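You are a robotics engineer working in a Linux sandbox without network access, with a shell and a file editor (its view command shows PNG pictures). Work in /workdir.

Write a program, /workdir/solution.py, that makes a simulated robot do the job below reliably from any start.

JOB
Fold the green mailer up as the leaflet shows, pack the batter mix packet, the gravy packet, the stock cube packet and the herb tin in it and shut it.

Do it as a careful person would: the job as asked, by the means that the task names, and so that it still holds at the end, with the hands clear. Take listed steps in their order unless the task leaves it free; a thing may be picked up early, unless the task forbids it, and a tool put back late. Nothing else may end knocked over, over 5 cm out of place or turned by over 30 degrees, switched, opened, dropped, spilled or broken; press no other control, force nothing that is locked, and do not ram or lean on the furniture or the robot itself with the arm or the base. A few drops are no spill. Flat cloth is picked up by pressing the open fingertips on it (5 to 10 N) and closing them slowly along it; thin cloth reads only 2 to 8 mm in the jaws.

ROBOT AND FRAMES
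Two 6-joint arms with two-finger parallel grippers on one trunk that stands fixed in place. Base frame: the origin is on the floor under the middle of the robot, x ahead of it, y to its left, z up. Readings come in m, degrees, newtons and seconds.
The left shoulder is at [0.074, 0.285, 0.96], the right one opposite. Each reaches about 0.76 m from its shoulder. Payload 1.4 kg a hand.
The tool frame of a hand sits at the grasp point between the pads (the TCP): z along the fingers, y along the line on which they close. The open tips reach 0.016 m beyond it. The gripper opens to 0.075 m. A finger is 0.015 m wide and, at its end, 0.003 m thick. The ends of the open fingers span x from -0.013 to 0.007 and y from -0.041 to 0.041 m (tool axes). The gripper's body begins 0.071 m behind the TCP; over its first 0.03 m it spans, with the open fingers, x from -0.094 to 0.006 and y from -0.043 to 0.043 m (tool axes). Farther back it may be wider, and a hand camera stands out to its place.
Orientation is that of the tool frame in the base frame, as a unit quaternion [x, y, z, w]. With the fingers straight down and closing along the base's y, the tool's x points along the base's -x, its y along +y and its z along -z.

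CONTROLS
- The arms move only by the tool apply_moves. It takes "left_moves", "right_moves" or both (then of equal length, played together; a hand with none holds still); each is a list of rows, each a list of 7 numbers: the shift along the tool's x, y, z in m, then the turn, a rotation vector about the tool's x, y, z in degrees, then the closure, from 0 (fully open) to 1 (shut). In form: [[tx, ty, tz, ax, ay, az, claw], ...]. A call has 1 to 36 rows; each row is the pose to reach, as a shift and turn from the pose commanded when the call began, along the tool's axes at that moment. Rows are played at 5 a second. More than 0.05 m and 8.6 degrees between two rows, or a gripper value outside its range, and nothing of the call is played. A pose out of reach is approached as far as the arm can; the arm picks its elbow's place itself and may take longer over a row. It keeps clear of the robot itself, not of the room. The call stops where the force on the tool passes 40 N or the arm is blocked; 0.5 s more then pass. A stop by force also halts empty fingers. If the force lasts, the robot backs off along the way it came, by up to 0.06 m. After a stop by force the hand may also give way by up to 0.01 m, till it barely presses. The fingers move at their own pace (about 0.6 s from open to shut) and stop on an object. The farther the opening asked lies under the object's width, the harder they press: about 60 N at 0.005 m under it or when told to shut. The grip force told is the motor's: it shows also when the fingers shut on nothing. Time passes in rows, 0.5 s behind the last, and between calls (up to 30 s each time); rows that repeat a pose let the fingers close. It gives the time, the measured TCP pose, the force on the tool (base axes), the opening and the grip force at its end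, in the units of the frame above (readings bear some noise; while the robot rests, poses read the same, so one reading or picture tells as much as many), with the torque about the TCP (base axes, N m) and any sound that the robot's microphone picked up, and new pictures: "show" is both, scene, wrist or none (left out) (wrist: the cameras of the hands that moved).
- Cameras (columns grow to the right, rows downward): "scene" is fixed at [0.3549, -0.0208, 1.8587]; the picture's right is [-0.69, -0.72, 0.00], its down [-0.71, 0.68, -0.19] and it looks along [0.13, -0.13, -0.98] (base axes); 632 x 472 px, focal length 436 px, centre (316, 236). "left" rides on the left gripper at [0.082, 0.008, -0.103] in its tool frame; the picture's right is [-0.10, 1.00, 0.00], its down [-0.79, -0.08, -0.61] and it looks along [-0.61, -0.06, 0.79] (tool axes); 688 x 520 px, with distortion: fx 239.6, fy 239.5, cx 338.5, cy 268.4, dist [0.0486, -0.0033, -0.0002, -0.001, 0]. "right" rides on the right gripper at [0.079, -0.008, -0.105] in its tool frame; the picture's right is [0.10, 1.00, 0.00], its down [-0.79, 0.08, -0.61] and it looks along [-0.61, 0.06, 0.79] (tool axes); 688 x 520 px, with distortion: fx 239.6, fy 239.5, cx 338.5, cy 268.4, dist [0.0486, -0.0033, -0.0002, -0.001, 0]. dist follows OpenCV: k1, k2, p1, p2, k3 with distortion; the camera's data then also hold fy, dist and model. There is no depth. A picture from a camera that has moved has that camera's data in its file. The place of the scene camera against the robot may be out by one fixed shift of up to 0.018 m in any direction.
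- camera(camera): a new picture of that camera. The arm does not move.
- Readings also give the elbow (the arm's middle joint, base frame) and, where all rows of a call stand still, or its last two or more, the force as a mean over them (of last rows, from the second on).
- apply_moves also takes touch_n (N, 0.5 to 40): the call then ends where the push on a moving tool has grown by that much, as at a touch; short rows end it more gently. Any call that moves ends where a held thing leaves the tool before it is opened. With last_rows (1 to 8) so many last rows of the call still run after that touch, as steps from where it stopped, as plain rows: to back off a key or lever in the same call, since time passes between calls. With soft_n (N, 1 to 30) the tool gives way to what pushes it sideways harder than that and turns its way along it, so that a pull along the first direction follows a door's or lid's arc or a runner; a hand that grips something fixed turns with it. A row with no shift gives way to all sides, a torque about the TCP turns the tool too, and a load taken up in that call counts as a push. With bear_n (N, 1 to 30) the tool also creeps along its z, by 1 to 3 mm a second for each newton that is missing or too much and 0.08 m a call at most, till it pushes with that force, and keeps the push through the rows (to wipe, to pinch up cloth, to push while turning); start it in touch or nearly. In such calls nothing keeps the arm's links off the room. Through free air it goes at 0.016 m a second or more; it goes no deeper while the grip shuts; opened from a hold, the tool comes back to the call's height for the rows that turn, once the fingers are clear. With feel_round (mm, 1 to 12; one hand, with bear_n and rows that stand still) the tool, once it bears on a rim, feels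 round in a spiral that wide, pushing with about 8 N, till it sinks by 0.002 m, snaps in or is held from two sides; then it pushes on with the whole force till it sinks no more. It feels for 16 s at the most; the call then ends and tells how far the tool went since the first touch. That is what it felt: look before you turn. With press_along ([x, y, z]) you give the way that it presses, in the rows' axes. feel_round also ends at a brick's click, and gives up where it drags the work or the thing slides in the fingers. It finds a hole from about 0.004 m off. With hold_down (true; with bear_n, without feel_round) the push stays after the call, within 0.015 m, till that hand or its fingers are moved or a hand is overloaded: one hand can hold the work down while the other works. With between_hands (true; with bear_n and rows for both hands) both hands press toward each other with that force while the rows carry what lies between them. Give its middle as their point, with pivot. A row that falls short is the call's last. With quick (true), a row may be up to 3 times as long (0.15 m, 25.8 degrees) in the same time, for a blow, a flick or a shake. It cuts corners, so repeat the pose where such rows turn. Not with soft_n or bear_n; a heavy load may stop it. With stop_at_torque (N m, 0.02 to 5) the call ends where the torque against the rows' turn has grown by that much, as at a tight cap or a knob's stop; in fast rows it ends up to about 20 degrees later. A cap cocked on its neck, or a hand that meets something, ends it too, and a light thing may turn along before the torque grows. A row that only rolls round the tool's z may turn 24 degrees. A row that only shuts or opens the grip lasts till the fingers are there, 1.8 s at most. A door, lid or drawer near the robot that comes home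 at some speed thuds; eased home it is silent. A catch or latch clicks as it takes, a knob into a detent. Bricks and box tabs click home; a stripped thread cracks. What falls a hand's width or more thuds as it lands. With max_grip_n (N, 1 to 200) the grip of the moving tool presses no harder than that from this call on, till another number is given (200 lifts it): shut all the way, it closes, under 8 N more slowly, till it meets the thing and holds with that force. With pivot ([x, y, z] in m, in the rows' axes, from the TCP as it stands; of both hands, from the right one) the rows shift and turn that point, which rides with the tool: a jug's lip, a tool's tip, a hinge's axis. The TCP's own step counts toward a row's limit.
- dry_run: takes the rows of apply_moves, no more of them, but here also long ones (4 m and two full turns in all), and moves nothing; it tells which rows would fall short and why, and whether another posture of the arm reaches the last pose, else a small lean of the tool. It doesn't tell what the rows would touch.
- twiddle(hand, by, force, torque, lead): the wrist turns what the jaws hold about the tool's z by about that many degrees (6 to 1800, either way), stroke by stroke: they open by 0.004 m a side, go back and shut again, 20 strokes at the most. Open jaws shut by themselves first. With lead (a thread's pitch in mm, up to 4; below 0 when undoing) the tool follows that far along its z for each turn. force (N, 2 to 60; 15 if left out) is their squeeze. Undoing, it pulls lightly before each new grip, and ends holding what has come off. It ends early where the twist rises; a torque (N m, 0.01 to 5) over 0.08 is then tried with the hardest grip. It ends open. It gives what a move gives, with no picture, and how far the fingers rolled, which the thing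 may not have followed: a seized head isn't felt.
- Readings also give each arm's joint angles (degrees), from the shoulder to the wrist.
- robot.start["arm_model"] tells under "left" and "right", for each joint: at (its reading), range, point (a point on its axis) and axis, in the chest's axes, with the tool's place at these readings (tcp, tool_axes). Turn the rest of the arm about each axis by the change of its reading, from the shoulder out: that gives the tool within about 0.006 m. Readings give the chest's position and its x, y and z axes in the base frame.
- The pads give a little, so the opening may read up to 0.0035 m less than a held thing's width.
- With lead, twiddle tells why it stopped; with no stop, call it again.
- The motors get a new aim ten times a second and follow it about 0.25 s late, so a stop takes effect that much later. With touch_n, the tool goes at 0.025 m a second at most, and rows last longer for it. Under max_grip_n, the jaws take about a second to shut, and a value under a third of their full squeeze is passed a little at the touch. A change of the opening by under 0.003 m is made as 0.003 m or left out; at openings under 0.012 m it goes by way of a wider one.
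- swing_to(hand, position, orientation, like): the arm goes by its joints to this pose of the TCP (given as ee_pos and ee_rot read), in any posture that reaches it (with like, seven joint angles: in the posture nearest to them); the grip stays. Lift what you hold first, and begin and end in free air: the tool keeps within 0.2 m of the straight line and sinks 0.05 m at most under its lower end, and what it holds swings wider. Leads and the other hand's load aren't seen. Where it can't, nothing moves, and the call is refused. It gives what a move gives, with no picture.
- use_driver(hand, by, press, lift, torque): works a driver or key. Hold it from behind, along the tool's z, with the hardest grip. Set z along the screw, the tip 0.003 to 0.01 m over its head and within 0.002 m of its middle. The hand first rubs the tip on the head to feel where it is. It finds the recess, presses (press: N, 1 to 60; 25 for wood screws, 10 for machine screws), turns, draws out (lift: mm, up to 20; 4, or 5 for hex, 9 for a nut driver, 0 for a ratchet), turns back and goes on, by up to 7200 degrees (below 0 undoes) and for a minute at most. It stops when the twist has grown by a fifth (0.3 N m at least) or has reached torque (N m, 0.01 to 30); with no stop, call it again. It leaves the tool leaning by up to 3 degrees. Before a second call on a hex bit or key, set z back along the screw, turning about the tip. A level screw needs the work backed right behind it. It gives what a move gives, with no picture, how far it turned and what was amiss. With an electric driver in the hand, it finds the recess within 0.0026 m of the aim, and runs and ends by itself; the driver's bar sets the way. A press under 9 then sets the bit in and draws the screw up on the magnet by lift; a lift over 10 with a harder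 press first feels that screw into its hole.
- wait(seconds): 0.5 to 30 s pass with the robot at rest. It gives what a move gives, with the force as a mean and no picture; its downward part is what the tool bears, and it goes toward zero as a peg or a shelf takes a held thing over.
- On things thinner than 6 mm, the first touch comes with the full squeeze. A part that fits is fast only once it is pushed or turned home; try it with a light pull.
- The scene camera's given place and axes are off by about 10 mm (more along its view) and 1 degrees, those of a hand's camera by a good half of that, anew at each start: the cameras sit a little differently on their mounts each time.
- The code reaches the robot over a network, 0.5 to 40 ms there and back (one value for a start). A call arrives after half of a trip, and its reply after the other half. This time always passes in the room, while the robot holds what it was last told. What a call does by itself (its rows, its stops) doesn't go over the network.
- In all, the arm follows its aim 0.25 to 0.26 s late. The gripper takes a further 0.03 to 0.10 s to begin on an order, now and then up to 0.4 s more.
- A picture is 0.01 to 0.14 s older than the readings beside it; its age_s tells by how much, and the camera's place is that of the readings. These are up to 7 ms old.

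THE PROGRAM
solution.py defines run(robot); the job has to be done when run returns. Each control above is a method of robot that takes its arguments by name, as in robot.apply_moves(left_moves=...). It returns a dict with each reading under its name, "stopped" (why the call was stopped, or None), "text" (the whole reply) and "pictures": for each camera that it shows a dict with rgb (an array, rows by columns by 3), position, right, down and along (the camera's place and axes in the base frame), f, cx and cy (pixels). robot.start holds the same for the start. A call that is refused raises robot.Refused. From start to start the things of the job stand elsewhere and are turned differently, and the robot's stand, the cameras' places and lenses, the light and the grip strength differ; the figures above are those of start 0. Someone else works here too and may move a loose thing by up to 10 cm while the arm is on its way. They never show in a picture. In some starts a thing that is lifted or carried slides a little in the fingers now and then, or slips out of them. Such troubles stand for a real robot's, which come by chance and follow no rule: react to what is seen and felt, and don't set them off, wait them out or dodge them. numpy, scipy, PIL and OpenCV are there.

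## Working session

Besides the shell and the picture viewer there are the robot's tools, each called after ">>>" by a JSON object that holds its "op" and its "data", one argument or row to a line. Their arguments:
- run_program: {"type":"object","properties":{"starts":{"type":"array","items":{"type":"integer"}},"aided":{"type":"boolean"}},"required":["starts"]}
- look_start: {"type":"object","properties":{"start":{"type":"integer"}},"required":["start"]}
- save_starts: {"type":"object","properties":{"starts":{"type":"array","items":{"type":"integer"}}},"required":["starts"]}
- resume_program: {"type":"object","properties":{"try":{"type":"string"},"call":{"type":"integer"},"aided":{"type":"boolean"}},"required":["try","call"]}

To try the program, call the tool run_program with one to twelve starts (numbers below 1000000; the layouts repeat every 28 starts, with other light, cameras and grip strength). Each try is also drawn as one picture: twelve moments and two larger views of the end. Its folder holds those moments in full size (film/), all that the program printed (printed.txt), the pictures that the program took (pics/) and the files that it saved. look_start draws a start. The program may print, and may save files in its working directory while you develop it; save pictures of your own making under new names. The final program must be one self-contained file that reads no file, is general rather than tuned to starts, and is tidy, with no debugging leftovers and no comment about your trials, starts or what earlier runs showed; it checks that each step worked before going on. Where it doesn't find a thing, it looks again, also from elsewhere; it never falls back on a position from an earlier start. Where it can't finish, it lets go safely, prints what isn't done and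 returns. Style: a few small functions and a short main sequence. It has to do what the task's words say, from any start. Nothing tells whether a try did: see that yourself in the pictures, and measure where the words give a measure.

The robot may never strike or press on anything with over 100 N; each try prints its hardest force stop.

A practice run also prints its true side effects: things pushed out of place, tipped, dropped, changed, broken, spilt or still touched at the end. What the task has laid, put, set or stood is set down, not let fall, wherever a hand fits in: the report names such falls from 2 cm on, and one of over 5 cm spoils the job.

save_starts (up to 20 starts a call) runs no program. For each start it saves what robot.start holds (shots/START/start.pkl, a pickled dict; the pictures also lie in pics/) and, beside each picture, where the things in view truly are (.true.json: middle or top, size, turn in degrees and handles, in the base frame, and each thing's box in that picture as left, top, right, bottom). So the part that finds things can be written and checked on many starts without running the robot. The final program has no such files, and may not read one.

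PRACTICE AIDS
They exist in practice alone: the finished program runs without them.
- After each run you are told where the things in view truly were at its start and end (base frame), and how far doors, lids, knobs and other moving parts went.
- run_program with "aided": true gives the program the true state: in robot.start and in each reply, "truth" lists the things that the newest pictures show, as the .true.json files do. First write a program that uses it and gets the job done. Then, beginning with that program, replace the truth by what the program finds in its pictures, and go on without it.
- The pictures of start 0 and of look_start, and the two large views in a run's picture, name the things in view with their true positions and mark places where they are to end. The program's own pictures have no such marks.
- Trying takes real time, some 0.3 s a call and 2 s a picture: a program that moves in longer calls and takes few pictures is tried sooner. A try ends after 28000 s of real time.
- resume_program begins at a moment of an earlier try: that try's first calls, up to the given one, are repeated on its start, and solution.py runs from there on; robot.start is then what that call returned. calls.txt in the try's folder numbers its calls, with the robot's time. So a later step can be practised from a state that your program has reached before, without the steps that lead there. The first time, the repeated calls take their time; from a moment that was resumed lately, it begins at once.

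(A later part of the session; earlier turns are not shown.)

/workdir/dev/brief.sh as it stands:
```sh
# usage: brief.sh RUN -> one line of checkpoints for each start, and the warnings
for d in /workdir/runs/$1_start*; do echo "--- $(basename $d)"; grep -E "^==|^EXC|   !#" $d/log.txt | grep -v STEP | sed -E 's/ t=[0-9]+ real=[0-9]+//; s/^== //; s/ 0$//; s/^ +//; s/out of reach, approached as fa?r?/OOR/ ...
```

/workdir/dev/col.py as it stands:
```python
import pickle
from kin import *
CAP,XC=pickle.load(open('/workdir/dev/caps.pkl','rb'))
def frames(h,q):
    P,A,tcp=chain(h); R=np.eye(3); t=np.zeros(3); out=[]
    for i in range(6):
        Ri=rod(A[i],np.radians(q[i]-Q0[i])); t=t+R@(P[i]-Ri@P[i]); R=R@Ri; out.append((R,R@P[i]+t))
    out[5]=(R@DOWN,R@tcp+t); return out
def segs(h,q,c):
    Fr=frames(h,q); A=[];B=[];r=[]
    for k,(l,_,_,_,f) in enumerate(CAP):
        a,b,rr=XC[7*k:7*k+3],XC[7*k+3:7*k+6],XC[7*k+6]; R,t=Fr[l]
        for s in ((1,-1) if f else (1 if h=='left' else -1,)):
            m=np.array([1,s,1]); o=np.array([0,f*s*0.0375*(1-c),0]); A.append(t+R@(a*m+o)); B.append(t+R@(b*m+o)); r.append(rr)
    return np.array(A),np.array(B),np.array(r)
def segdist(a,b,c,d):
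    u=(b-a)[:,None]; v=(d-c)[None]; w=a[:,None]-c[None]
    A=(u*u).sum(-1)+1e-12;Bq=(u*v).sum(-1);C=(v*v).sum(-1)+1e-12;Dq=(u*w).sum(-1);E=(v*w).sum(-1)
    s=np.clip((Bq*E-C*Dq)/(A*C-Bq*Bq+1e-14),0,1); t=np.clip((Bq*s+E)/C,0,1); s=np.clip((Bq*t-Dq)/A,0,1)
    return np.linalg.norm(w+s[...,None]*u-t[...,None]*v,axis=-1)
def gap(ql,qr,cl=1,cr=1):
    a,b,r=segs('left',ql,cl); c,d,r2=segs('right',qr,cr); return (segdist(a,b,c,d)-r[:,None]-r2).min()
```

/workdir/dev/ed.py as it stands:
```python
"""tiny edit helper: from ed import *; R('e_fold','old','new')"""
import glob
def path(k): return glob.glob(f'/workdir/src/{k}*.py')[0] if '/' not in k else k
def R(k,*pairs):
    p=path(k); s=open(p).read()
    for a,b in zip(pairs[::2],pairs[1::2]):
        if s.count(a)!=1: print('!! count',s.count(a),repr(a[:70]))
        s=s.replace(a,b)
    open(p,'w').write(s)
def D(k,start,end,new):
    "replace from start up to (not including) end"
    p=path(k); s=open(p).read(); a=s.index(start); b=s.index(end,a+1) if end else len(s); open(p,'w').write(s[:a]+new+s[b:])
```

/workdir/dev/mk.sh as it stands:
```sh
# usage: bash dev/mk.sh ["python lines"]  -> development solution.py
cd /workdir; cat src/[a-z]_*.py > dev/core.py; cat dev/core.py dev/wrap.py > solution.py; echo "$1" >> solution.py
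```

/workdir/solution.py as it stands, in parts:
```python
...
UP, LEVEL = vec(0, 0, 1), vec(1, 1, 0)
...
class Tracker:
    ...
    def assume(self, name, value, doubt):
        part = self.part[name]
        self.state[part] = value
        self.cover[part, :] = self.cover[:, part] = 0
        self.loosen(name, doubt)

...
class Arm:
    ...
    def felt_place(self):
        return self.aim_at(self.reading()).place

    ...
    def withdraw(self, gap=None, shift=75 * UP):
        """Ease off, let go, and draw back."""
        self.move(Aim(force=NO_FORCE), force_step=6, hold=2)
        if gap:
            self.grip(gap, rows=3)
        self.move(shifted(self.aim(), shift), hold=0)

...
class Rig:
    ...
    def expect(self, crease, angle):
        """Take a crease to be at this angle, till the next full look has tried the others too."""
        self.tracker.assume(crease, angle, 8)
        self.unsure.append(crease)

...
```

```bash
cd /workdir; awk '/STEP fold the tuck/,0' runs/121_start13/log.txt | sed -E 's/ (batte|gravy|stock|herb )\([^)]*\)//g' | cut -c1-190
```

```text
== #836 STEP fold the tuck flap and shut the lid t=1097 real=280
== #836 swing_lid_shut 0 t=1097 real=280
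== #836 crease_tuck 0 t=1097 real=280
#838 LOOK r 0.91 d(1 0 0) err(0 3 -1)
#840 press_on<hold_right_wall r(102 21 74) e(1 -4 -4) F(2 -2 1) g0 
#843 press_on<hold_right_wall r(102 26 65) e(1 1 -3) F(0 0 1) g0 
#844 press_on<hold_right_wall r(103 26 63) e(2 1 -5) F(0 0 6) g0 
#845 hold_right_wall r(105 24 60) e(4 -1 -8) F(1 -1 18) g0 
#847 LOOK l 0.82 d(-1 4 0) err(-5 2 -1)
#851 crease_tuck l(10 65 212) e(0 0 2) F(0 1 0) g52 
#852 grip l(9 66 211) e(-1 1 2) F(0 0 2) g2 Lid=1 Tk=8
#859 crease_tuck l(9 65 194) e(-1 -2 -3) F(-2 -1 4) g2 Lid=-2 Tk=84 
#861 crease_tuck l(9 62 204) e(-1 1 1) F(-2 -1 0) g2 Tk=58 
#864 withdraw<crease_tuck l(-7 14 251) e(0 5 11) F(0 1 1) g30 Tk=47 
#871 LOOK slr 0.84 at(394 182 -90) err(0 3 1) Tk~47/47
#873 LOOK r 0.91 d(0 0 0) err(0 3 1)
#875 press_on<hold_right_wall r(104 22 74) e(2 -3 -4) F(2 -1 0) g0 
#878 press_on<hold_right_wall r(102 27 65) e(0 2 -3) F(0 1 3) g0 
#879 press_on<hold_right_wall r(102 27 64) e(1 2 -4) F(-1 2 7) g0 
#880 hold_right_wall r(104 24 60) e(2 -1 -8) F(-1 2 19) g0 
#881 travel<approach l(28 95 248) e(3 -1 -3) F(0 -4 -2) g64 IK!4
#882 LOOK l 0.88 d(-3 -1 -1) err(1 2 0)
#884 swing_lid_shut l(25 84 226) e(0 1 3) F(-1 4 1) g64 
#891 swing_lid_shut l(24 82 168) e(-1 10 -3) F(-1 -4 3) g64 Tk=144 
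   !#892 stopped stopped in row 8 (left hand): the held thing left the tool; the commanded pose is now the measured one
#893 swing_lid_shut l(19 38 143) e(-6 -7 -15) F(0 3 1) g38 Lid=3 
#894 swing_lid_shut l(17 -36 94) e(-8 -4 -6) F(0 2 2) g38 Lid=64 Tk=125 RW=89 
#897 withdraw<swing_lid_shut l(22 -24 178) e(-3 8 3) F(0 0 -1) g75 Lid=28 Tk=78 RW=87 
#900 travel<stand_back l(-173 -12 170) e(-3 -2 0) F(1 -2 0) g0 M+(-27 2 -16 t0) Lid=32 Tk=72 
#904 LOOK slr 0.81 at(402 208 -106) err(0 3 0) Lid~29/32 Tk~74/72
== #904 swing_lid_shut 1 t=1194 real=448
#906 LOOK r 0.83 d(2 3 0) err(-1 4 0)
#908 press_on<hold_right_wall r(106 22 72) e(5 -3 -6) F(2 0 0) g0 
#911 press_on<hold_right_wall r(103 25 65) e(2 0 -3) F(2 0 3) g0 
#912 press_on<hold_right_wall r(103 25 64) e(2 0 -4) F(4 -1 9) g0 
#913 hold_right_wall r(106 23 60) e(4 -2 -8) F(1 0 17) g0 
#915 LOOK l 0.82 d(-3 2 -1) err(-3 2 -1)
#917 swing_lid_shut l(25 5 182) e(0 0 -2) F(-1 0 1) g64 
#922 swing_lid_shut l(23 42 161) e(-2 7 5) F(0 -4 3) g64 Lid=24 Tk=139 
#923 swing_lid_shut l(19 3 136) e(-6 -7 -13) F(-1 1 1) g38 Lid=35 Tk=132 
#924 swing_lid_shut l(21 -46 87) e(-4 -14 -13) F(-1 0 2) g38 Lid=72 Tk=102 RW=89 
#925 swing_lid_shut l(22 -52 79) e(-3 5 -3) F(1 0 3) g60 Lid=83 Tk=96 
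#926 swing_lid_shut l(20 -61 63) e(-5 4 -4) F(0 1 8) g75 Lid=91 Tk=89 
#935 LOOK slr 0.89 at(400 209 -106) err(-2 4 0) Lid~87/91 Tk~97/89
== #935 END t=1242 real=528
```

```bash
cd /workdir/dev; python3 - <<'E'
from ed import *
R('e','''    rig.expect('lid', 90)
    rig.expect('tuck', 90)
''','''    rig.expect('lid', 35)
    rig.expect('tuck', 85)
''','''step=5, force_step=3, hold=3)
    arm.withdraw()
    rig.right.withdraw()
''','''step=5, force_step=3, hold=3)
    if arm.felt_place()[2] < 72:
        rig.tracker.assume('lid', 90, 1)
    arm.withdraw(shift=140 * UP)
    rig.right.withdraw()
''')
E
cd ..; bash dev/mk.sh "STOP=r'^(?!slide|lift_front).* 3\$|fold_side.* 2'"; python3 -c "import ast;ast.parse(open('solution.py').read())"
```

```text
(no output)
```

>>> {"op": "run_program", "data": {
  "starts": [59,63,68,66,74,76,65,72],
  "aided": true
}}

```text
start 59: the program ran to its end; ended at 825 s after 605 calls; force stops 0; side effects: kit gravy was dropped, not set down; gravy packet was let fall 8 cm into its place; picture: runs/122_start59/film.png
truly, at the start (base frame, m): green mailer middle [0.414, 0.246, 0.741], turned -85.0 degrees; batter mix packet middle [0.499, -0.105, 0.755], turned -40.0 degrees; green mailer inside top [0.418, 0.246, 0.743], turned -85.0 degrees; gravy packet middle [0.448, -0.158, 0.754], turned -46.0 degrees; stock cube packet middle [0.397, -0.212, 0.753], turned -41.0 degrees; herb tin middle [0.347, -0.266, 0.754], turned -47.0 degrees; green mailer front wall middle [0.315, 0.237, 0.741], turned to 0.0 degrees (shut 90.0, open 0.0); green mailer right outer wall middle [0.426, 0.106, 0.741], turned to 0.0 degrees (shut 90.0, open 0.0); green mailer right front ear middle [0.328, 0.103, 0.741], turned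 to -0.0 degrees (shut 90.0, open 0.0); green mailer right wall top middle [0.43, 0.07, 0.741], turned to 0.0 degrees (shut 90.0, open 0.0); green mailer back wall middle [0.512, 0.255, 0.741], turned to -0.0 degrees (shut 90.0, open 0.0); green mailer right back ear middle [0.523, 0.12, 0.741], turned to 0.0 degrees (shut 90.0, open 0.0); green mailer right inner wall middle [0.433, 0.035, 0.741], turned to 0.0 degrees (shut 90.0, open 0.0); small steel tray middle [0.425, -0.183, 0.746], turned -44.0 degrees; green mailer left front ear middle [0.304, 0.371, 0.741], turned to -0.0 degrees (shut 90.0, open 0.0); green mailer left outer wall middle [0.401, 0.386, 0.741], turned to 0.0 degrees (shut 90.0, open 0.0)
truly, at the end (base frame, m): green mailer middle [0.367, 0.11, 0.741], turned -90.0 degrees; batter mix packet middle [0.353, 0.157, 0.754], turned 89.0 degrees; green mailer inside top [0.371, 0.11, 0.743], turned -90.0 degrees; stock cube packet middle [0.398, -0.215, 0.753], turned -41.0 degrees; herb tin middle [0.347, -0.266, 0.754], turned -47.0 degrees; green mailer lid middle [0.436, 0.11, 0.871], turned to -0.4 degrees (shut 90.0, open 0.0); green mailer right wall top middle [0.368, 0.004, 0.807], turned to 81.9 degrees (shut 90.0, open 0.0); green mailer front wall middle [0.301, 0.109, 0.774], turned to 89.5 degrees (shut 90.0, open 0.0); green mailer left lid wing middle [0.436, 0.231, 0.873], turned to -3.4 degrees (shut 90.0, open 0.0); green mailer back wall middle [0.434, 0.11, 0.774], turned to 89.5 degrees (shut 90.0, open 0.0); green mailer right inner wall middle [0.368, 0.008, 0.775], turned to 97.4 degrees (shut 90.0, open 0.0); green mailer tuck flap middle [0.437, 0.11, 0.965], turned to 0.1 degrees (shut 90.0, open 0.0); green mailer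 right lid wing middle [0.436, -0.011, 0.873], turned to 1.3 degrees (shut 90.0, open 0.0); green mailer right front ear middle [0.331, 0.004, 0.773], turned to 89.6 degrees (shut 90.0, open 0.0); green mailer right outer wall middle [0.368, 0.001, 0.774], turned to 89.6 degrees (shut 90.0, open 0.0); green mailer left wall top middle [0.367, 0.215, 0.807], turned to 80.4 degrees (shut 90.0, open 0.0)
truly, parts that move: green mailer front wall turns from 90 (shut) to 0 (open) degrees: 0 at the start, 0 to 155 on the way, 89.5 at the end; green mailer right outer wall turns from 90 (shut) to 0 (open) degrees: 0 at the start, 0 to 90.4 on the way, 89.6 at the end; green mailer right front ear turns from 90 (shut) to 0 (open) degrees: -0 at the start, -56 to 157.8 on the way, 89.6 at the end; green mailer right wall top turns from 90 (shut) to 0 (open) degrees: 0 at the start, -0.1 to 98.2 on the way, 81.9 at the end; green mailer back wall turns from 90 (shut) to 0 (open) degrees: -0 at the start, -0 to 153.3 on the way, 89.5 at the end; green mailer right back ear turns from 90 (shut) to 0 (open) degrees: 0 at the start, -45.5 to 149 on the way, 89.6 at the end; green mailer right inner wall turns from 90 (shut) to 0 (open) degrees: 0 at the start, 0 to 100.1 on the way, 97.4 at the end; green mailer left front ear turns from 90 (shut) to 0 (open) degrees: -0 at the start, -58.3 to 154.2 on the way, 89.6 at the end
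Stopped in pack_item: the gravy packet slipped out
Stopped in pack_item: the gravy packet isn't where it was seen
Stopped in pack_item: the gravy packet isn't where it was seen
== #605 pack_item gravy 3 t=825 real=1465

start 63: the program ran to its end; ended at 1259 s after 929 calls; force stops 0; side effects: none; picture: runs/122_start63/film.png
truly, at the start (base frame, m): green mailer middle [0.45, 0.272, 0.741], turned -142.0 degrees; batter mix packet middle [0.659, -0.172, 0.755], turned -89.0 degrees; green mailer inside top [0.453, 0.269, 0.743], turned -142.0 degrees; gravy packet middle [0.585, -0.169, 0.754], turned -94.0 degrees; stock cube packet middle [0.511, -0.167, 0.753], turned -90.0 degrees; herb tin middle [0.437, -0.164, 0.754], turned -95.0 degrees; green mailer right inner wall middle [0.283, 0.142, 0.741], turned to 0.0 degrees (shut 90.0, open 0.0); green mailer right wall top middle [0.311, 0.163, 0.741], turned to 0.0 degrees (shut 90.0, open 0.0); green mailer right outer wall middle [0.339, 0.185, 0.741], turned to 0.0 degrees (shut 90.0, open 0.0); green mailer right back ear middle [0.404, 0.112, 0.741], turned to 0.0 degrees (shut 90.0, open 0.0); green mailer right front ear middle [0.284, 0.266, 0.741], turned to -0.0 degrees (shut 90.0, open 0.0); green mailer right lid wing middle [0.477, 0.042, 0.741], turned to 0.0 degrees (shut 90.0, open 0.0); green mailer back wall middle [0.512, 0.194, 0.741], turned to -0.0 degrees (shut 90.0, open 0.0); green mailer front wall middle [0.39, 0.35, 0.741], turned to 0.0 degrees (shut 90.0, open 0.0); green mailer lid middle [0.572, 0.118, 0.741], turned to 0.0 degrees (shut 90.0, open 0.0); pot stand frame middle [0.555, -0.565, 0.749], turned -90.0 degrees
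truly, at the end (base frame, m): green mailer left wall top middle [0.383, 0.282, 0.807], turned to 81.2 degrees (shut 90.0, open 0.0); green mailer left outer wall middle [0.383, 0.285, 0.774], turned to 89.6 degrees (shut 90.0, open 0.0); green mailer left lid wing middle [0.382, 0.273, 0.78], turned to 90.5 degrees (shut 90.0, open 0.0); green mailer left inner wall middle [0.383, 0.278, 0.776], turned to 98.1 degrees (shut 90.0, open 0.0); green mailer right wall top middle [0.376, 0.071, 0.806], turned to 94.0 degrees (shut 90.0, open 0.0); green mailer right outer wall middle [0.376, 0.068, 0.774], turned to 89.6 degrees (shut 90.0, open 0.0); green mailer right lid wing middle [0.376, 0.079, 0.78], turned to 89.1 degrees (shut 90.0, open 0.0); green mailer right inner wall middle [0.376, 0.075, 0.774], turned to 85.3 degrees (shut 90.0, open 0.0); green mailer lid middle [0.38, 0.176, 0.804], turned to 90.8 degrees (shut 90.0, open 0.0); green mailer tuck flap middle [0.315, 0.178, 0.773], turned to 88.8 degrees (shut 90.0, open 0.0); green mailer front wall middle [0.312, 0.179, 0.774], turned to 89.2 degrees (shut 90.0, open 0.0); green mailer back wall middle [0.445, 0.174, 0.774], turned to 91.2 degrees (shut 90.0, open 0.0); small steel tray middle [0.551, -0.168, 0.746], turned -92.0 degrees
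truly, parts that move: green mailer right inner wall turns from 90 (shut) to 0 (open) degrees: 0 at the start, 0 to 100.4 on the way, 85.3 at the end; green mailer right wall top turns from 90 (shut) to 0 (open) degrees: 0 at the start, 0 to 98.1 on the way, 94 at the end; green mailer right outer wall turns from 90 (shut) to 0 (open) degrees: 0 at the start, 0 to 90.4 on the way, 89.6 at the end; green mailer right back ear turns from 90 (shut) to 0 (open) degrees: 0 at the start, -47.8 to 150.2 on the way, 90 at the end; green mailer right front ear turns from 90 (shut) to 0 (open) degrees: -0 at the start, -62.5 to 156.1 on the way, 89.6 at the end; green mailer right lid wing turns from 90 (shut) to 0 (open) degrees: 0 at the start, 0 to 152.1 on the way, 89.1 at the end; green mailer back wall turns from 90 (shut) to 0 (open) degrees: -0 at the start, -0.1 to 153.9 on the way, 91.2 at the end; green mailer front wall turns from 90 (shut) to 0 (open) degrees: 0 at the start, 0 to 156.4 on the way, 89.2 at the end
Stopped in pack_item: the herb tin slipped out
== #929 END t=1259 real=2121

start 68: the program ran to its end; ended at 525 s after 365 calls; force stops 0; side effects: kit box front is still touched; picture: runs/122_start68/film.png
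truly, at the start (base frame, m): green mailer middle [0.46, 0.295, 0.741], turned -121.0 degrees; batter mix packet middle [0.398, -0.112, 0.755], turned 111.0 degrees; green mailer inside top [0.464, 0.292, 0.743], turned -121.0 degrees; gravy packet middle [0.468, -0.089, 0.754], turned 106.0 degrees; stock cube packet middle [0.539, -0.066, 0.753], turned 110.0 degrees; herb tin middle [0.609, -0.043, 0.754], turned 105.0 degrees; green mailer right front ear middle [0.307, 0.229, 0.741], turned to -0.0 degrees (shut 90.0, open 0.0); green mailer right wall top middle [0.369, 0.143, 0.741], turned to 0.0 degrees (shut 90.0, open 0.0); green mailer right inner wall middle [0.351, 0.112, 0.741], turned to 0.0 degrees (shut 90.0, open 0.0); green mailer right outer wall middle [0.388, 0.174, 0.741], turned to 0.0 degrees (shut 90.0, open 0.0); green mailer front wall middle [0.375, 0.345, 0.741], turned to 0.0 degrees (shut 90.0, open 0.0); green mailer right back ear middle [0.475, 0.129, 0.741], turned to 0.0 degrees (shut 90.0, open 0.0); green mailer back wall middle [0.545, 0.244, 0.741], turned to -0.0 degrees (shut 90.0, open 0.0); green mailer right lid wing middle [0.568, 0.089, 0.741], turned to 0.0 degrees (shut 90.0, open 0.0); pot stand frame middle [0.605, -0.565, 0.749], turned -90.0 degrees; green mailer left front ear middle [0.446, 0.46, 0.741], turned to -0.0 degrees (shut 90.0, open 0.0)
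truly, at the end (base frame, m): green mailer middle [0.387, 0.253, 0.742], turned -86.0 degrees; batter mix packet middle [0.398, -0.112, 0.755], turned 111.0 degrees; green mailer inside top [0.391, 0.254, 0.743], turned -86.0 degrees; gravy packet middle [0.468, -0.089, 0.754], turned 106.0 degrees; stock cube packet middle [0.539, -0.066, 0.753], turned 110.0 degrees; herb tin middle [0.609, -0.043, 0.754], turned 105.0 degrees; green mailer front wall middle [0.32, 0.249, 0.774], turned to 89.4 degrees (shut 90.0, open 0.0); green mailer left front ear middle [0.343, 0.356, 0.773], turned to 88.9 degrees (shut 90.0, open 0.0); green mailer right inner wall middle [0.4, 0.066, 0.808], turned to 1.3 degrees (shut 90.0, open 0.0); green mailer left outer wall middle [0.377, 0.394, 0.742], turned to 0.6 degrees (shut 90.0, open 0.0); green mailer left back ear middle [0.423, 0.361, 0.778], turned to 89.3 degrees (shut 90.0, open 0.0); green mailer right wall top middle [0.398, 0.092, 0.785], turned to 1.2 degrees (shut 90.0, open 0.0); green mailer back wall middle [0.46, 0.259, 0.774], turned to 78.4 degrees (shut 90.0, open 0.0); green mailer right outer wall middle [0.396, 0.12, 0.762], turned to 38.8 degrees (shut 90.0, open 0.0); green mailer right front ear middle [0.358, 0.146, 0.773], turned to 89.9 degrees (shut 90.0, open 0.0); green mailer right lid wing middle [0.489, 0.139, 0.87], turned to -0.7 degrees (shut 90.0, open 0.0)
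truly, parts that move: green mailer right front ear turns from 90 (shut) to 0 (open) degrees: -0 at the start, -50 to 156.5 on the way, 89.9 at the end; green mailer right wall top turns from 90 (shut) to 0 (open) degrees: 0 at the start, -0.7 to 10.7 on the way, 1.2 at the end; green mailer right inner wall turns from 90 (shut) to 0 (open) degrees: 0 at the start, -0.5 to 9.8 on the way, 1.3 at the end; green mailer right outer wall turns from 90 (shut) to 0 (open) degrees: 0 at the start, 0 to 81.1 on the way, 38.8 at the end; green mailer front wall turns from 90 (shut) to 0 (open) degrees: 0 at the start, 0 to 153.2 on the way, 89.4 at the end; green mailer right back ear turns from 90 (shut) to 0 (open) degrees: 0 at the start, -35 to 150.7 on the way, 85.4 at the end; green mailer back wall turns from 90 (shut) to 0 (open) degrees: -0 at the start, -0.1 to 150.2 on the way, 78.4 at the end; green mailer right lid wing turns from 90 (shut) to 0 (open) degrees: 0 at the start, -1.2 to 0.5 on the way, -0.7 at the end
== #365 set_back right 3 t=525 real=950

start 66: the program ran to its end; ended at 405 s after 280 calls; force stops 0; side effects: none; picture: runs/122_start66/film.png
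truly, at the start (base frame, m): green mailer middle [0.368, 0.188, 0.741], turned -89.0 degrees; batter mix packet middle [0.471, -0.13, 0.755], turned 116.0 degrees; green mailer inside top [0.372, 0.188, 0.743], turned -89.0 degrees; gravy packet middle [0.539, -0.101, 0.754], turned 111.0 degrees; stock cube packet middle [0.608, -0.073, 0.753], turned 115.0 degrees; herb tin middle [0.676, -0.045, 0.754], turned 110.0 degrees; green mailer front wall middle [0.269, 0.186, 0.741], turned to 0.0 degrees (shut 90.0, open 0.0); green mailer right front ear middle [0.273, 0.051, 0.741], turned to -0.0 degrees (shut 90.0, open 0.0); green mailer right outer wall middle [0.371, 0.047, 0.741], turned to 0.0 degrees (shut 90.0, open 0.0); green mailer right wall top middle [0.371, 0.011, 0.741], turned to 0.0 degrees (shut 90.0, open 0.0); green mailer right inner wall middle [0.372, -0.024, 0.741], turned to 0.0 degrees (shut 90.0, open 0.0); green mailer back wall middle [0.467, 0.19, 0.741], turned to -0.0 degrees (shut 90.0, open 0.0); green mailer right back ear middle [0.468, 0.055, 0.741], turned to 0.0 degrees (shut 90.0, open 0.0); green mailer left front ear middle [0.268, 0.321, 0.741], turned to -0.0 degrees (shut 90.0, open 0.0); green mailer left outer wall middle [0.365, 0.329, 0.741], turned to 0.0 degrees (shut 90.0, open 0.0); pot stand frame middle [0.555, -0.565, 0.749], turned -90.0 degrees
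truly, at the end (base frame, m): green mailer middle [0.368, 0.205, 0.742], turned -88.0 degrees; batter mix packet middle [0.471, -0.13, 0.755], turned 116.0 degrees; green mailer inside top [0.372, 0.205, 0.743], turned -88.0 degrees; gravy packet middle [0.539, -0.101, 0.754], turned 111.0 degrees; stock cube packet middle [0.608, -0.073, 0.753], turned 115.0 degrees; herb tin middle [0.676, -0.045, 0.754], turned 110.0 degrees; green mailer left lid wing middle [0.442, 0.327, 0.873], turned to 22.1 degrees (shut 90.0, open 0.0); green mailer right lid wing middle [0.459, 0.087, 0.871], turned to 0.0 degrees (shut 90.0, open 0.0); green mailer right front ear middle [0.334, 0.101, 0.774], turned to 95.0 degrees (shut 90.0, open 0.0); green mailer right inner wall middle [0.375, -0.007, 0.742], turned to 0.0 degrees (shut 90.0, open 0.0); green mailer right wall top middle [0.374, 0.028, 0.742], turned to 0.4 degrees (shut 90.0, open 0.0); green mailer left front ear middle [0.282, 0.333, 0.772], turned to -28.2 degrees (shut 90.0, open 0.0); green mailer right outer wall middle [0.373, 0.064, 0.742], turned to -0.0 degrees (shut 90.0, open 0.0); green mailer right back ear middle [0.414, 0.098, 0.777], turned to 82.6 degrees (shut 90.0, open 0.0); green mailer left wall top middle [0.362, 0.381, 0.742], turned to -0.0 degrees (shut 90.0, open 0.0); green mailer left inner wall middle [0.36, 0.417, 0.742], turned to -0.0 degrees (shut 90.0, open 0.0)
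truly, parts that move: green mailer front wall turns from 90 (shut) to 0 (open) degrees: 0 at the start, 0 to 155.7 on the way, 88.3 at the end; green mailer right front ear turns from 90 (shut) to 0 (open) degrees: -0 at the start, -56.9 to 161 on the way, 95 at the end; green mailer right outer wall turns from 90 (shut) to 0 (open) degrees: 0 at the start, 0 to 1.8 on the way, -0 at the end; green mailer right wall top turns from 90 (shut) to 0 (open) degrees: 0 at the start, 0 to 0.5 on the way, 0.4 at the end; green mailer right inner wall turns from 90 (shut) to 0 (open) degrees: 0 at the start, 0 to 0 on the way, 0 at the end; green mailer back wall turns from 90 (shut) to 0 (open) degrees: -0 at the start, -0.1 to 158.5 on the way, 80.9 at the end; green mailer right back ear turns from 90 (shut) to 0 (open) degrees: 0 at the start, -63.2 to 143.8 on the way, 82.6 at the end; green mailer left front ear turns from 90 (shut) to 0 (open) degrees: -0 at the start, -60.5 to -0 on the way, -28.2 at the end
== #280 fold_flaps right 3 t=405 real=677

start 74: the program ran to its end; ended at 532 s after 380 calls; force stops 1, the hardest at 40 N; side effects: kit box front is still touched; picture: runs/122_start74/film.png
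truly, at the start (base frame, m): green mailer middle [0.372, 0.208, 0.741], turned -85.0 degrees; batter mix packet middle [0.574, -0.131, 0.755], turned -86.0 degrees; green mailer inside top [0.376, 0.209, 0.743], turned -85.0 degrees; gravy packet middle [0.5, -0.132, 0.754], turned -91.0 degrees; stock cube packet middle [0.426, -0.133, 0.753], turned -87.0 degrees; herb tin middle [0.352, -0.134, 0.754], turned -92.0 degrees; green mailer front wall middle [0.274, 0.199, 0.741], turned to 0.0 degrees (shut 90.0, open 0.0); green mailer right front ear middle [0.287, 0.065, 0.741], turned to -0.0 degrees (shut 90.0, open 0.0); green mailer right outer wall middle [0.385, 0.068, 0.741], turned to 0.0 degrees (shut 90.0, open 0.0); green mailer left front ear middle [0.263, 0.334, 0.741], turned to -0.0 degrees (shut 90.0, open 0.0); green mailer right wall top middle [0.388, 0.032, 0.741], turned to 0.0 degrees (shut 90.0, open 0.0); green mailer back wall middle [0.471, 0.217, 0.741], turned to -0.0 degrees (shut 90.0, open 0.0); green mailer left outer wall middle [0.36, 0.349, 0.741], turned to 0.0 degrees (shut 90.0, open 0.0); green mailer right inner wall middle [0.391, -0.003, 0.741], turned to 0.0 degrees (shut 90.0, open 0.0); green mailer right back ear middle [0.482, 0.083, 0.741], turned to 0.0 degrees (shut 90.0, open 0.0); green mailer left wall top middle [0.356, 0.384, 0.741], turned to 0.0 degrees (shut 90.0, open 0.0)
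truly, at the end (base frame, m): green mailer middle [0.376, 0.212, 0.742], turned -93.0 degrees; batter mix packet middle [0.574, -0.131, 0.755], turned -86.0 degrees; green mailer inside top [0.38, 0.212, 0.743], turned -93.0 degrees; gravy packet middle [0.5, -0.132, 0.754], turned -91.0 degrees; stock cube packet middle [0.426, -0.132, 0.753], turned -87.0 degrees; herb tin middle [0.352, -0.133, 0.754], turned -92.0 degrees; green mailer front wall middle [0.309, 0.216, 0.774], turned to 89.1 degrees (shut 90.0, open 0.0); green mailer left front ear middle [0.345, 0.319, 0.773], turned to 89.6 degrees (shut 90.0, open 0.0); green mailer left outer wall middle [0.384, 0.353, 0.742], turned to 0.5 degrees (shut 90.0, open 0.0); green mailer left back ear middle [0.422, 0.314, 0.776], turned to 90.7 degrees (shut 90.0, open 0.0); green mailer right inner wall middle [0.363, 0.006, 0.766], turned to -0.1 degrees (shut 90.0, open 0.0); green mailer left wall top middle [0.386, 0.388, 0.742], turned to -0.1 degrees (shut 90.0, open 0.0); green mailer back wall middle [0.446, 0.208, 0.774], turned to 83.2 degrees (shut 90.0, open 0.0); green mailer right lid wing middle [0.45, 0.086, 0.872], turned to 0.2 degrees (shut 90.0, open 0.0); green mailer right wall top middle [0.365, 0.036, 0.747], turned to 28.1 degrees (shut 90.0, open 0.0); green mailer right front ear middle [0.332, 0.104, 0.773], turned to 79.6 degrees (shut 90.0, open 0.0)
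truly, parts that move: green mailer front wall turns from 90 (shut) to 0 (open) degrees: 0 at the start, 0 to 154.1 on the way, 89.1 at the end; green mailer right front ear turns from 90 (shut) to 0 (open) degrees: -0 at the start, -54.9 to 153.1 on the way, 79.6 at the end; green mailer right outer wall turns from 90 (shut) to 0 (open) degrees: 0 at the start, 0 to 20.4 on the way, 3.3 at the end; green mailer left front ear turns from 90 (shut) to 0 (open) degrees: -0 at the start, -54.9 to 157.7 on the way, 89.6 at the end; green mailer right wall top turns from 90 (shut) to 0 (open) degrees: 0 at the start, 0 to 56.9 on the way, 28.1 at the end; green mailer back wall turns from 90 (shut) to 0 (open) degrees: -0 at the start, -0.1 to 153.8 on the way, 83.2 at the end; green mailer left outer wall turns from 90 (shut) to 0 (open) degrees: 0 at the start, 0 to 0.5 on the way, 0.5 at the end; green mailer right inner wall turns from 90 (shut) to 0 (open) degrees: 0 at the start, -0.7 to 14 on the way, -0.1 at the end
Stopped in raise_back: stopped in row 3 (left hand): the force on the tool passed its limit at 40 N (the readings are from after the stop); the commanded pose is now the measured one
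== #380 set_back right 3 t=532 real=988

start 76: the program ran to its end; ended at 1124 s after 849 calls; force stops 0; side effects: none; picture: runs/122_start76/film.png
truly, at the start (base frame, m): green mailer middle [0.34, 0.195, 0.741], turned -93.0 degrees; batter mix packet middle [0.244, -0.121, 0.755], turned -1.0 degrees; green mailer inside top [0.344, 0.195, 0.743], turned -93.0 degrees; gravy packet middle [0.239, -0.195, 0.754], turned -7.0 degrees; stock cube packet middle [0.233, -0.269, 0.753], turned -2.0 degrees; herb tin middle [0.227, -0.343, 0.754], turned -8.0 degrees; green mailer right outer wall middle [0.333, 0.054, 0.741], turned to 0.0 degrees (shut 90.0, open 0.0); green mailer right wall top middle [0.331, 0.019, 0.741], turned to 0.0 degrees (shut 90.0, open 0.0); green mailer right front ear middle [0.235, 0.066, 0.741], turned to -0.0 degrees (shut 90.0, open 0.0); small steel tray middle [0.236, -0.229, 0.746], turned -5.0 degrees; green mailer right inner wall middle [0.329, -0.017, 0.741], turned to 0.0 degrees (shut 90.0, open 0.0); green mailer front wall middle [0.242, 0.201, 0.741], turned to 0.0 degrees (shut 90.0, open 0.0); green mailer right back ear middle [0.431, 0.055, 0.741], turned to 0.0 degrees (shut 90.0, open 0.0); green mailer back wall middle [0.439, 0.19, 0.741], turned to -0.0 degrees (shut 90.0, open 0.0); green mailer right lid wing middle [0.531, 0.063, 0.741], turned to 0.0 degrees (shut 90.0, open 0.0); green mailer left outer wall middle [0.348, 0.336, 0.741], turned to 0.0 degrees (shut 90.0, open 0.0)
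truly, at the end (base frame, m): green mailer middle [0.382, 0.229, 0.741], turned -89.0 degrees; green mailer left wall top middle [0.381, 0.334, 0.807], turned to 81.4 degrees (shut 90.0, open 0.0); green mailer left outer wall middle [0.381, 0.337, 0.774], turned to 89.6 degrees (shut 90.0, open 0.0); green mailer left lid wing middle [0.381, 0.325, 0.78], turned to 92.3 degrees (shut 90.0, open 0.0); green mailer left inner wall middle [0.381, 0.33, 0.775], turned to 97.9 degrees (shut 90.0, open 0.0); green mailer right wall top middle [0.384, 0.124, 0.807], turned to 80.7 degrees (shut 90.0, open 0.0); green mailer right outer wall middle [0.384, 0.12, 0.774], turned to 89.6 degrees (shut 90.0, open 0.0); green mailer right inner wall middle [0.384, 0.127, 0.776], turned to 98.6 degrees (shut 90.0, open 0.0); green mailer right lid wing middle [0.384, 0.132, 0.78], turned to 89.1 degrees (shut 90.0, open 0.0); green mailer lid middle [0.383, 0.229, 0.804], turned to 90.8 degrees (shut 90.0, open 0.0); green mailer front wall middle [0.315, 0.228, 0.774], turned to 89.2 degrees (shut 90.0, open 0.0); green mailer tuck flap middle [0.318, 0.228, 0.773], turned to 88.8 degrees (shut 90.0, open 0.0); green mailer back wall middle [0.448, 0.23, 0.774], turned to 91.2 degrees (shut 90.0, open 0.0); small steel tray middle [0.235, -0.225, 0.746], turned -4.0 degrees
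truly, parts that move: green mailer right outer wall turns from 90 (shut) to 0 (open) degrees: 0 at the start, 0 to 90.4 on the way, 89.6 at the end; green mailer right wall top turns from 90 (shut) to 0 (open) degrees: 0 at the start, 0 to 98 on the way, 80.7 at the end; green mailer right front ear turns from 90 (shut) to 0 (open) degrees: -0 at the start, -54.9 to 155.5 on the way, 89.6 at the end; green mailer right inner wall turns from 90 (shut) to 0 (open) degrees: 0 at the start, 0 to 110.5 on the way, 98.6 at the end; green mailer front wall turns from 90 (shut) to 0 (open) degrees: 0 at the start, 0 to 154.3 on the way, 89.2 at the end; green mailer right back ear turns from 90 (shut) to 0 (open) degrees: 0 at the start, -48.8 to 148.1 on the way, 89.7 at the end; green mailer back wall turns from 90 (shut) to 0 (open) degrees: -0 at the start, -0.1 to 153.9 on the way, 91.2 at the end; green mailer right lid wing turns from 90 (shut) to 0 (open) degrees: 0 at the start, 0 to 146.2 on the way, 89.1 at the end
Stopped in pack_item: the herb tin slipped out
== #849 END t=1124 real=2027

start 65: the program ran to its end; ended at 1165 s after 863 calls; force stops 0; side effects: none; picture: runs/122_start65/film.png
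truly, at the start (base frame, m): green mailer middle [0.304, 0.133, 0.741], turned -74.0 degrees; batter mix packet middle [0.22, -0.234, 0.755], turned 101.0 degrees; green mailer inside top [0.307, 0.134, 0.743], turned -74.0 degrees; gravy packet middle [0.293, -0.224, 0.754], turned 96.0 degrees; stock cube packet middle [0.366, -0.213, 0.753], turned 100.0 degrees; herb tin middle [0.44, -0.202, 0.754], turned 95.0 degrees; green mailer right front ear middle [0.248, -0.024, 0.741], turned to -0.0 degrees (shut 90.0, open 0.0); green mailer right outer wall middle [0.343, -0.003, 0.741], turned to 0.0 degrees (shut 90.0, open 0.0); green mailer front wall middle [0.209, 0.105, 0.741], turned to 0.0 degrees (shut 90.0, open 0.0); green mailer right wall top middle [0.353, -0.037, 0.741], turned to 0.0 degrees (shut 90.0, open 0.0); small steel tray middle [0.327, -0.219, 0.746], turned 98.0 degrees; green mailer right inner wall middle [0.363, -0.071, 0.741], turned to 0.0 degrees (shut 90.0, open 0.0); green mailer right back ear middle [0.435, 0.031, 0.741], turned to 0.0 degrees (shut 90.0, open 0.0); green mailer back wall middle [0.399, 0.161, 0.741], turned to -0.0 degrees (shut 90.0, open 0.0); green mailer left front ear middle [0.172, 0.234, 0.741], turned to -0.0 degrees (shut 90.0, open 0.0); green mailer left outer wall middle [0.264, 0.268, 0.741], turned to 0.0 degrees (shut 90.0, open 0.0)
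truly, at the end (base frame, m): green mailer middle [0.378, 0.197, 0.741], turned -87.0 degrees; batter mix packet middle [0.344, 0.25, 0.754], turned 92.0 degrees; herb tin middle [0.358, 0.164, 0.753], turned 92.0 degrees; green mailer left lid wing middle [0.372, 0.293, 0.832], turned to 92.4 degrees (shut 90.0, open 0.0); green mailer left wall top middle [0.373, 0.302, 0.807], turned to 81.7 degrees (shut 90.0, open 0.0); green mailer left outer wall middle [0.372, 0.305, 0.774], turned to 89.6 degrees (shut 90.0, open 0.0); green mailer left inner wall middle [0.373, 0.298, 0.775], turned to 97.6 degrees (shut 90.0, open 0.0); green mailer right lid wing middle [0.381, 0.1, 0.832], turned to 90.0 degrees (shut 90.0, open 0.0); green mailer right wall top middle [0.382, 0.092, 0.806], turned to 93.5 degrees (shut 90.0, open 0.0); green mailer tuck flap middle [0.322, 0.194, 0.873], turned to 79.8 degrees (shut 90.0, open 0.0); green mailer lid middle [0.394, 0.198, 0.849], turned to 47.9 degrees (shut 90.0, open 0.0); green mailer right outer wall middle [0.383, 0.088, 0.774], turned to 89.6 degrees (shut 90.0, open 0.0); small steel tray middle [0.327, -0.218, 0.746], turned 98.0 degrees; green mailer front wall middle [0.311, 0.194, 0.774], turned to 89.8 degrees (shut 90.0, open 0.0); green mailer back wall middle [0.443, 0.2, 0.774], turned to 91.1 degrees (shut 90.0, open 0.0)
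truly, parts that move: green mailer right front ear turns from 90 (shut) to 0 (open) degrees: -0 at the start, -58.7 to 154.9 on the way, 89.6 at the end; green mailer right outer wall turns from 90 (shut) to 0 (open) degrees: 0 at the start, 0 to 90.4 on the way, 89.6 at the end; green mailer front wall turns from 90 (shut) to 0 (open) degrees: 0 at the start, -0.1 to 155.6 on the way, 89.8 at the end; green mailer right wall top turns from 90 (shut) to 0 (open) degrees: 0 at the start, 0 to 98.1 on the way, 93.5 at the end; green mailer right inner wall turns from 90 (shut) to 0 (open) degrees: 0 at the start, 0 to 100.4 on the way, 85.9 at the end; green mailer right back ear turns from 90 (shut) to 0 (open) degrees: 0 at the start, -38.5 to 154.7 on the way, 90 at the end; green mailer back wall turns from 90 (shut) to 0 (open) degrees: -0 at the start, -0.1 to 151.3 on the way, 91.1 at the end; green mailer left front ear turns from 90 (shut) to 0 (open) degrees: -0 at the start, -60.3 to 154.1 on the way, 89.6 at the end
== #863 swing_lid_shut 3 t=1164 real=2093

start 72: the program ran to its end; ended at 578 s after 404 calls; force stops 1, the hardest at 56 N; side effects: kit box front is still touched; picture: runs/122_start72/film.png
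truly, at the start (base frame, m): green mailer middle [0.331, 0.18, 0.741], turned -143.0 degrees; batter mix packet middle [0.404, -0.259, 0.755], turned 94.0 degrees; green mailer inside top [0.333, 0.177, 0.743], turned -143.0 degrees; gravy packet middle [0.478, -0.258, 0.754], turned 89.0 degrees; stock cube packet middle [0.552, -0.256, 0.753], turned 93.0 degrees; herb tin middle [0.626, -0.255, 0.754], turned 88.0 degrees; green mailer back wall middle [0.39, 0.1, 0.741], turned to -0.0 degrees (shut 90.0, open 0.0); green mailer right back ear middle [0.281, 0.021, 0.741], turned to 0.0 degrees (shut 90.0, open 0.0); green mailer right outer wall middle [0.218, 0.096, 0.741], turned to -0.0 degrees (shut 90.0, open 0.0); green mailer right wall top middle [0.189, 0.075, 0.741], turned to -0.0 degrees (shut 90.0, open 0.0); green mailer lid middle [0.448, 0.022, 0.741], turned to 0.0 degrees (shut 90.0, open 0.0); green mailer right lid wing middle [0.351, -0.051, 0.741], turned to 0.0 degrees (shut 90.0, open 0.0); green mailer right inner wall middle [0.16, 0.054, 0.741], turned to -0.0 degrees (shut 90.0, open 0.0); green mailer front wall middle [0.272, 0.259, 0.741], turned to 0.0 degrees (shut 90.0, open 0.0); green mailer right front ear middle [0.164, 0.178, 0.741], turned to -0.0 degrees (shut 90.0, open 0.0); green mailer left back ear middle [0.498, 0.182, 0.741], turned to 0.0 degrees (shut 90.0, open 0.0)
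truly, at the end (base frame, m): green mailer middle [0.383, 0.179, 0.742], turned -90.0 degrees; green mailer inside top [0.387, 0.179, 0.743], turned -90.0 degrees; gravy packet middle [0.478, -0.258, 0.754], turned 89.0 degrees; stock cube packet middle [0.552, -0.256, 0.753], turned 93.0 degrees; herb tin middle [0.626, -0.255, 0.754], turned 88.0 degrees; green mailer left front ear middle [0.346, 0.284, 0.773], turned to 89.7 degrees (shut 90.0, open 0.0); green mailer front wall middle [0.316, 0.179, 0.774], turned to 89.0 degrees (shut 90.0, open 0.0); green mailer right inner wall middle [0.382, -0.007, 0.81], turned to 1.3 degrees (shut 90.0, open 0.0); green mailer left outer wall middle [0.383, 0.32, 0.742], turned to 0.6 degrees (shut 90.0, open 0.0); green mailer left back ear middle [0.426, 0.284, 0.778], turned to 90.2 degrees (shut 90.0, open 0.0); green mailer right wall top middle [0.383, 0.017, 0.784], turned to 8.1 degrees (shut 90.0, open 0.0); green mailer left wall top middle [0.384, 0.356, 0.742], turned to -0.0 degrees (shut 90.0, open 0.0); green mailer back wall middle [0.456, 0.179, 0.774], turned to 79.2 degrees (shut 90.0, open 0.0); green mailer right outer wall middle [0.383, 0.045, 0.762], turned to 37.9 degrees (shut 90.0, open 0.0); green mailer right front ear middle [0.346, 0.073, 0.773], turned to 88.8 degrees (shut 90.0, open 0.0); green mailer right lid wing middle [0.474, 0.057, 0.871], turned to 0.2 degrees (shut 90.0, open 0.0)
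truly, parts that move: green mailer back wall turns from 90 (shut) to 0 (open) degrees: -0 at the start, -0.1 to 150.1 on the way, 79.2 at the end; green mailer right back ear turns from 90 (shut) to 0 (open) degrees: 0 at the start, -34.6 to 144.8 on the way, 83.2 at the end; green mailer right outer wall turns from 90 (shut) to 0 (open) degrees: -0 at the start, -0 to 78.9 on the way, 37.9 at the end; green mailer right wall top turns from 90 (shut) to 0 (open) degrees: -0 at the start, -1.1 to 23.1 on the way, 8.1 at the end; green mailer lid turns from 90 (shut) to 0 (open) degrees: 0 at the start, -1.9 to 12.1 on the way, 0.2 at the end; green mailer right lid wing turns from 90 (shut) to 0 (open) degrees: 0 at the start, -0.5 to 0.3 on the way, 0.2 at the end; green mailer right inner wall turns from 90 (shut) to 0 (open) degrees: -0 at the start, -1 to 14.2 on the way, 1.3 at the end; green mailer front wall turns from 90 (shut) to 0 (open) degrees: 0 at the start, 0 to 152.9 on the way, 89 at the end
Stopped in raise_back: stopped in row 3 (left hand): the force on the tool passed its limit at 56 N (the readings are from after the stop); the commanded pose is now the measured one
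== #404 set_back right 3 t=578 real=1059
```

```bash
cd /workdir; bash dev/brief.sh 122 50
```

```text
--- 122_start59
#15 slide_blank|#38 raise_front|#38 lift_front_edge|!#54 GAP 6|#59 lift_front_edge 1|#96 raise_back|#96 lift_lid|#96 pinch_up_wing|#187 fold_flaps R|#232 fold_flaps L|#279 fold_side R|#279 crease_side R|#306 set_back R|!#341 heard click, click|#359 carry_mailer|#379 fold_side L|#379 flatten_wing L|#396 crease_side L|!#444 heard click, click|#467 pack_item batte|#508 pack_item gravy|#510 carry_mailer|!#552 stopped stopped in row 13 (right hand): the |#560 pack_item gravy 1|#562 carry_mailer|#593 pack_item gravy 2|#605 pack_item gravy 3|
--- 122_start63
#15 slide_blank|#45 slide_blank 1|#70 slide_blank 2|#91 raise_front|#91 lift_front_edge|#136 raise_back|#136 lift_lid|#136 pinch_up_wing|#152 pinch_up_wing 1|#243 fold_flaps R|#288 fold_flaps L|#335 fold_side R|#335 crease_side R|#362 set_back R|!#396 heard click, click|#414 fold_side L|#414 flatten_wing L|#431 crease_side L|!#475 heard click, click|#501 pack_item gravy|#503 carry_mailer|#566 pack_item stock|#606 pack_item herb |#608 carry_mailer|!#643 stopped stopped in row 5 (right hand): the h|#651 pack_item herb  1|#689 pack_item batte|#709 carry_mailer|#773 carry_mailer|#797 fold_flaps R|#829 fold_flaps L|#860 swing_lid_shut|#860 crease_tuck|!#916 stopped stopped in row 8 (left hand): the he|#929 END|
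--- 122_start65
#15 slide_blank|#40 raise_front|#40 lift_front_edge|#85 raise_back|#85 lift_lid|#85 pinch_up_wing|#176 carry_mailer|#196 fold_flaps R|#240 fold_flaps L|#284 fold_side R|#284 crease_side R|#311 set_back R|#322 set_back R 1|!#356 heard click, click|#374 fold_side L|#374 flatten_wing L|#391 crease_side L|!#439 heard click, click|#463 pack_item batte|#466 carry_mailer|#532 pack_item gravy|#571 pack_item stock|#609 pack_item herb |#648 carry_mailer|#671 fold_flaps R|#702 fold_flaps L|#733 swing_lid_shut|#733 crease_tuck|#801 swing_lid_shut 1|#832 swing_lid_shut 2|#863 swing_lid_shut 3|
--- 122_start66
#15 slide_blank|#36 raise_front|#36 lift_front_edge|#81 raise_back|#81 lift_lid|#81 pinch_up_wing|#172 fold_flaps R|#222 fold_flaps R 1|#251 fold_flaps R 2|#280 fold_flaps R 3|
--- 122_start68
#15 slide_blank|#41 slide_blank 1|#62 raise_front|#62 lift_front_edge|#107 raise_back|#107 lift_lid|#107 pinch_up_wing|#123 pinch_up_wing 1|#215 fold_flaps R|#260 fold_flaps L|#304 fold_side R|#304 crease_side R|#331 set_back R|#343 set_back R 1|#354 set_back R 2|#365 set_back R 3|
--- 122_start72
#15 slide_blank|#44 raise_front|#44 lift_front_edge|#65 lift_front_edge 1|!#86 GAP 7|!#87 GAP 6|#102 raise_back|#102 carry_mailer|#122 lift_lid|#122 pinch_up_wing|!#167 stopped stopped in row 3 (left hand): the fo|#177 raise_back 1|#235 carry_mailer|#255 fold_flaps R|#299 fold_flaps L|#343 fold_side R|#343 crease_side R|#370 set_back R|#381 set_back R 1|#392 set_back R 2|#404 set_back R 3|
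--- 122_start74
#15 slide_blank|#36 raise_front|#36 lift_front_edge|#57 lift_front_edge 1|#94 raise_back|#94 lift_lid|#94 pinch_up_wing|!#140 stopped stopped in row 3 (left hand): the fo|#150 raise_back 1|#208 fold_flaps R|#252 fold_flaps L|#299 fold_side R|#299 crease_side R|#326 crease_side R 1|#347 set_back R|#358 set_back R 1|#369 set_back R 2|#380 set_back R 3|
--- 122_start76
#15 slide_blank|#36 raise_front|#36 lift_front_edge|#81 raise_back|#81 lift_lid|#81 pinch_up_wing|#172 carry_mailer|#192 fold_flaps R|#236 fold_flaps L|#283 fold_side R|#283 crease_side R|#310 set_back R|#355 fold_side R 1|!#363 heard click, click|#376 fold_side L|#376 flatten_wing L|#393 crease_side L|!#443 heard click, click|#472 pack_item batte|#474 carry_mailer|#542 pack_item gravy|#581 pack_item stock|#623 pack_item herb |!#640 stopped stopped in row 5 (right hand): the h|#648 pack_item herb  1|#692 carry_mailer|#718 fold_flaps R|#750 fold_flaps L|#781 swing_lid_shut|#781 crease_tuck|#849 END|
```

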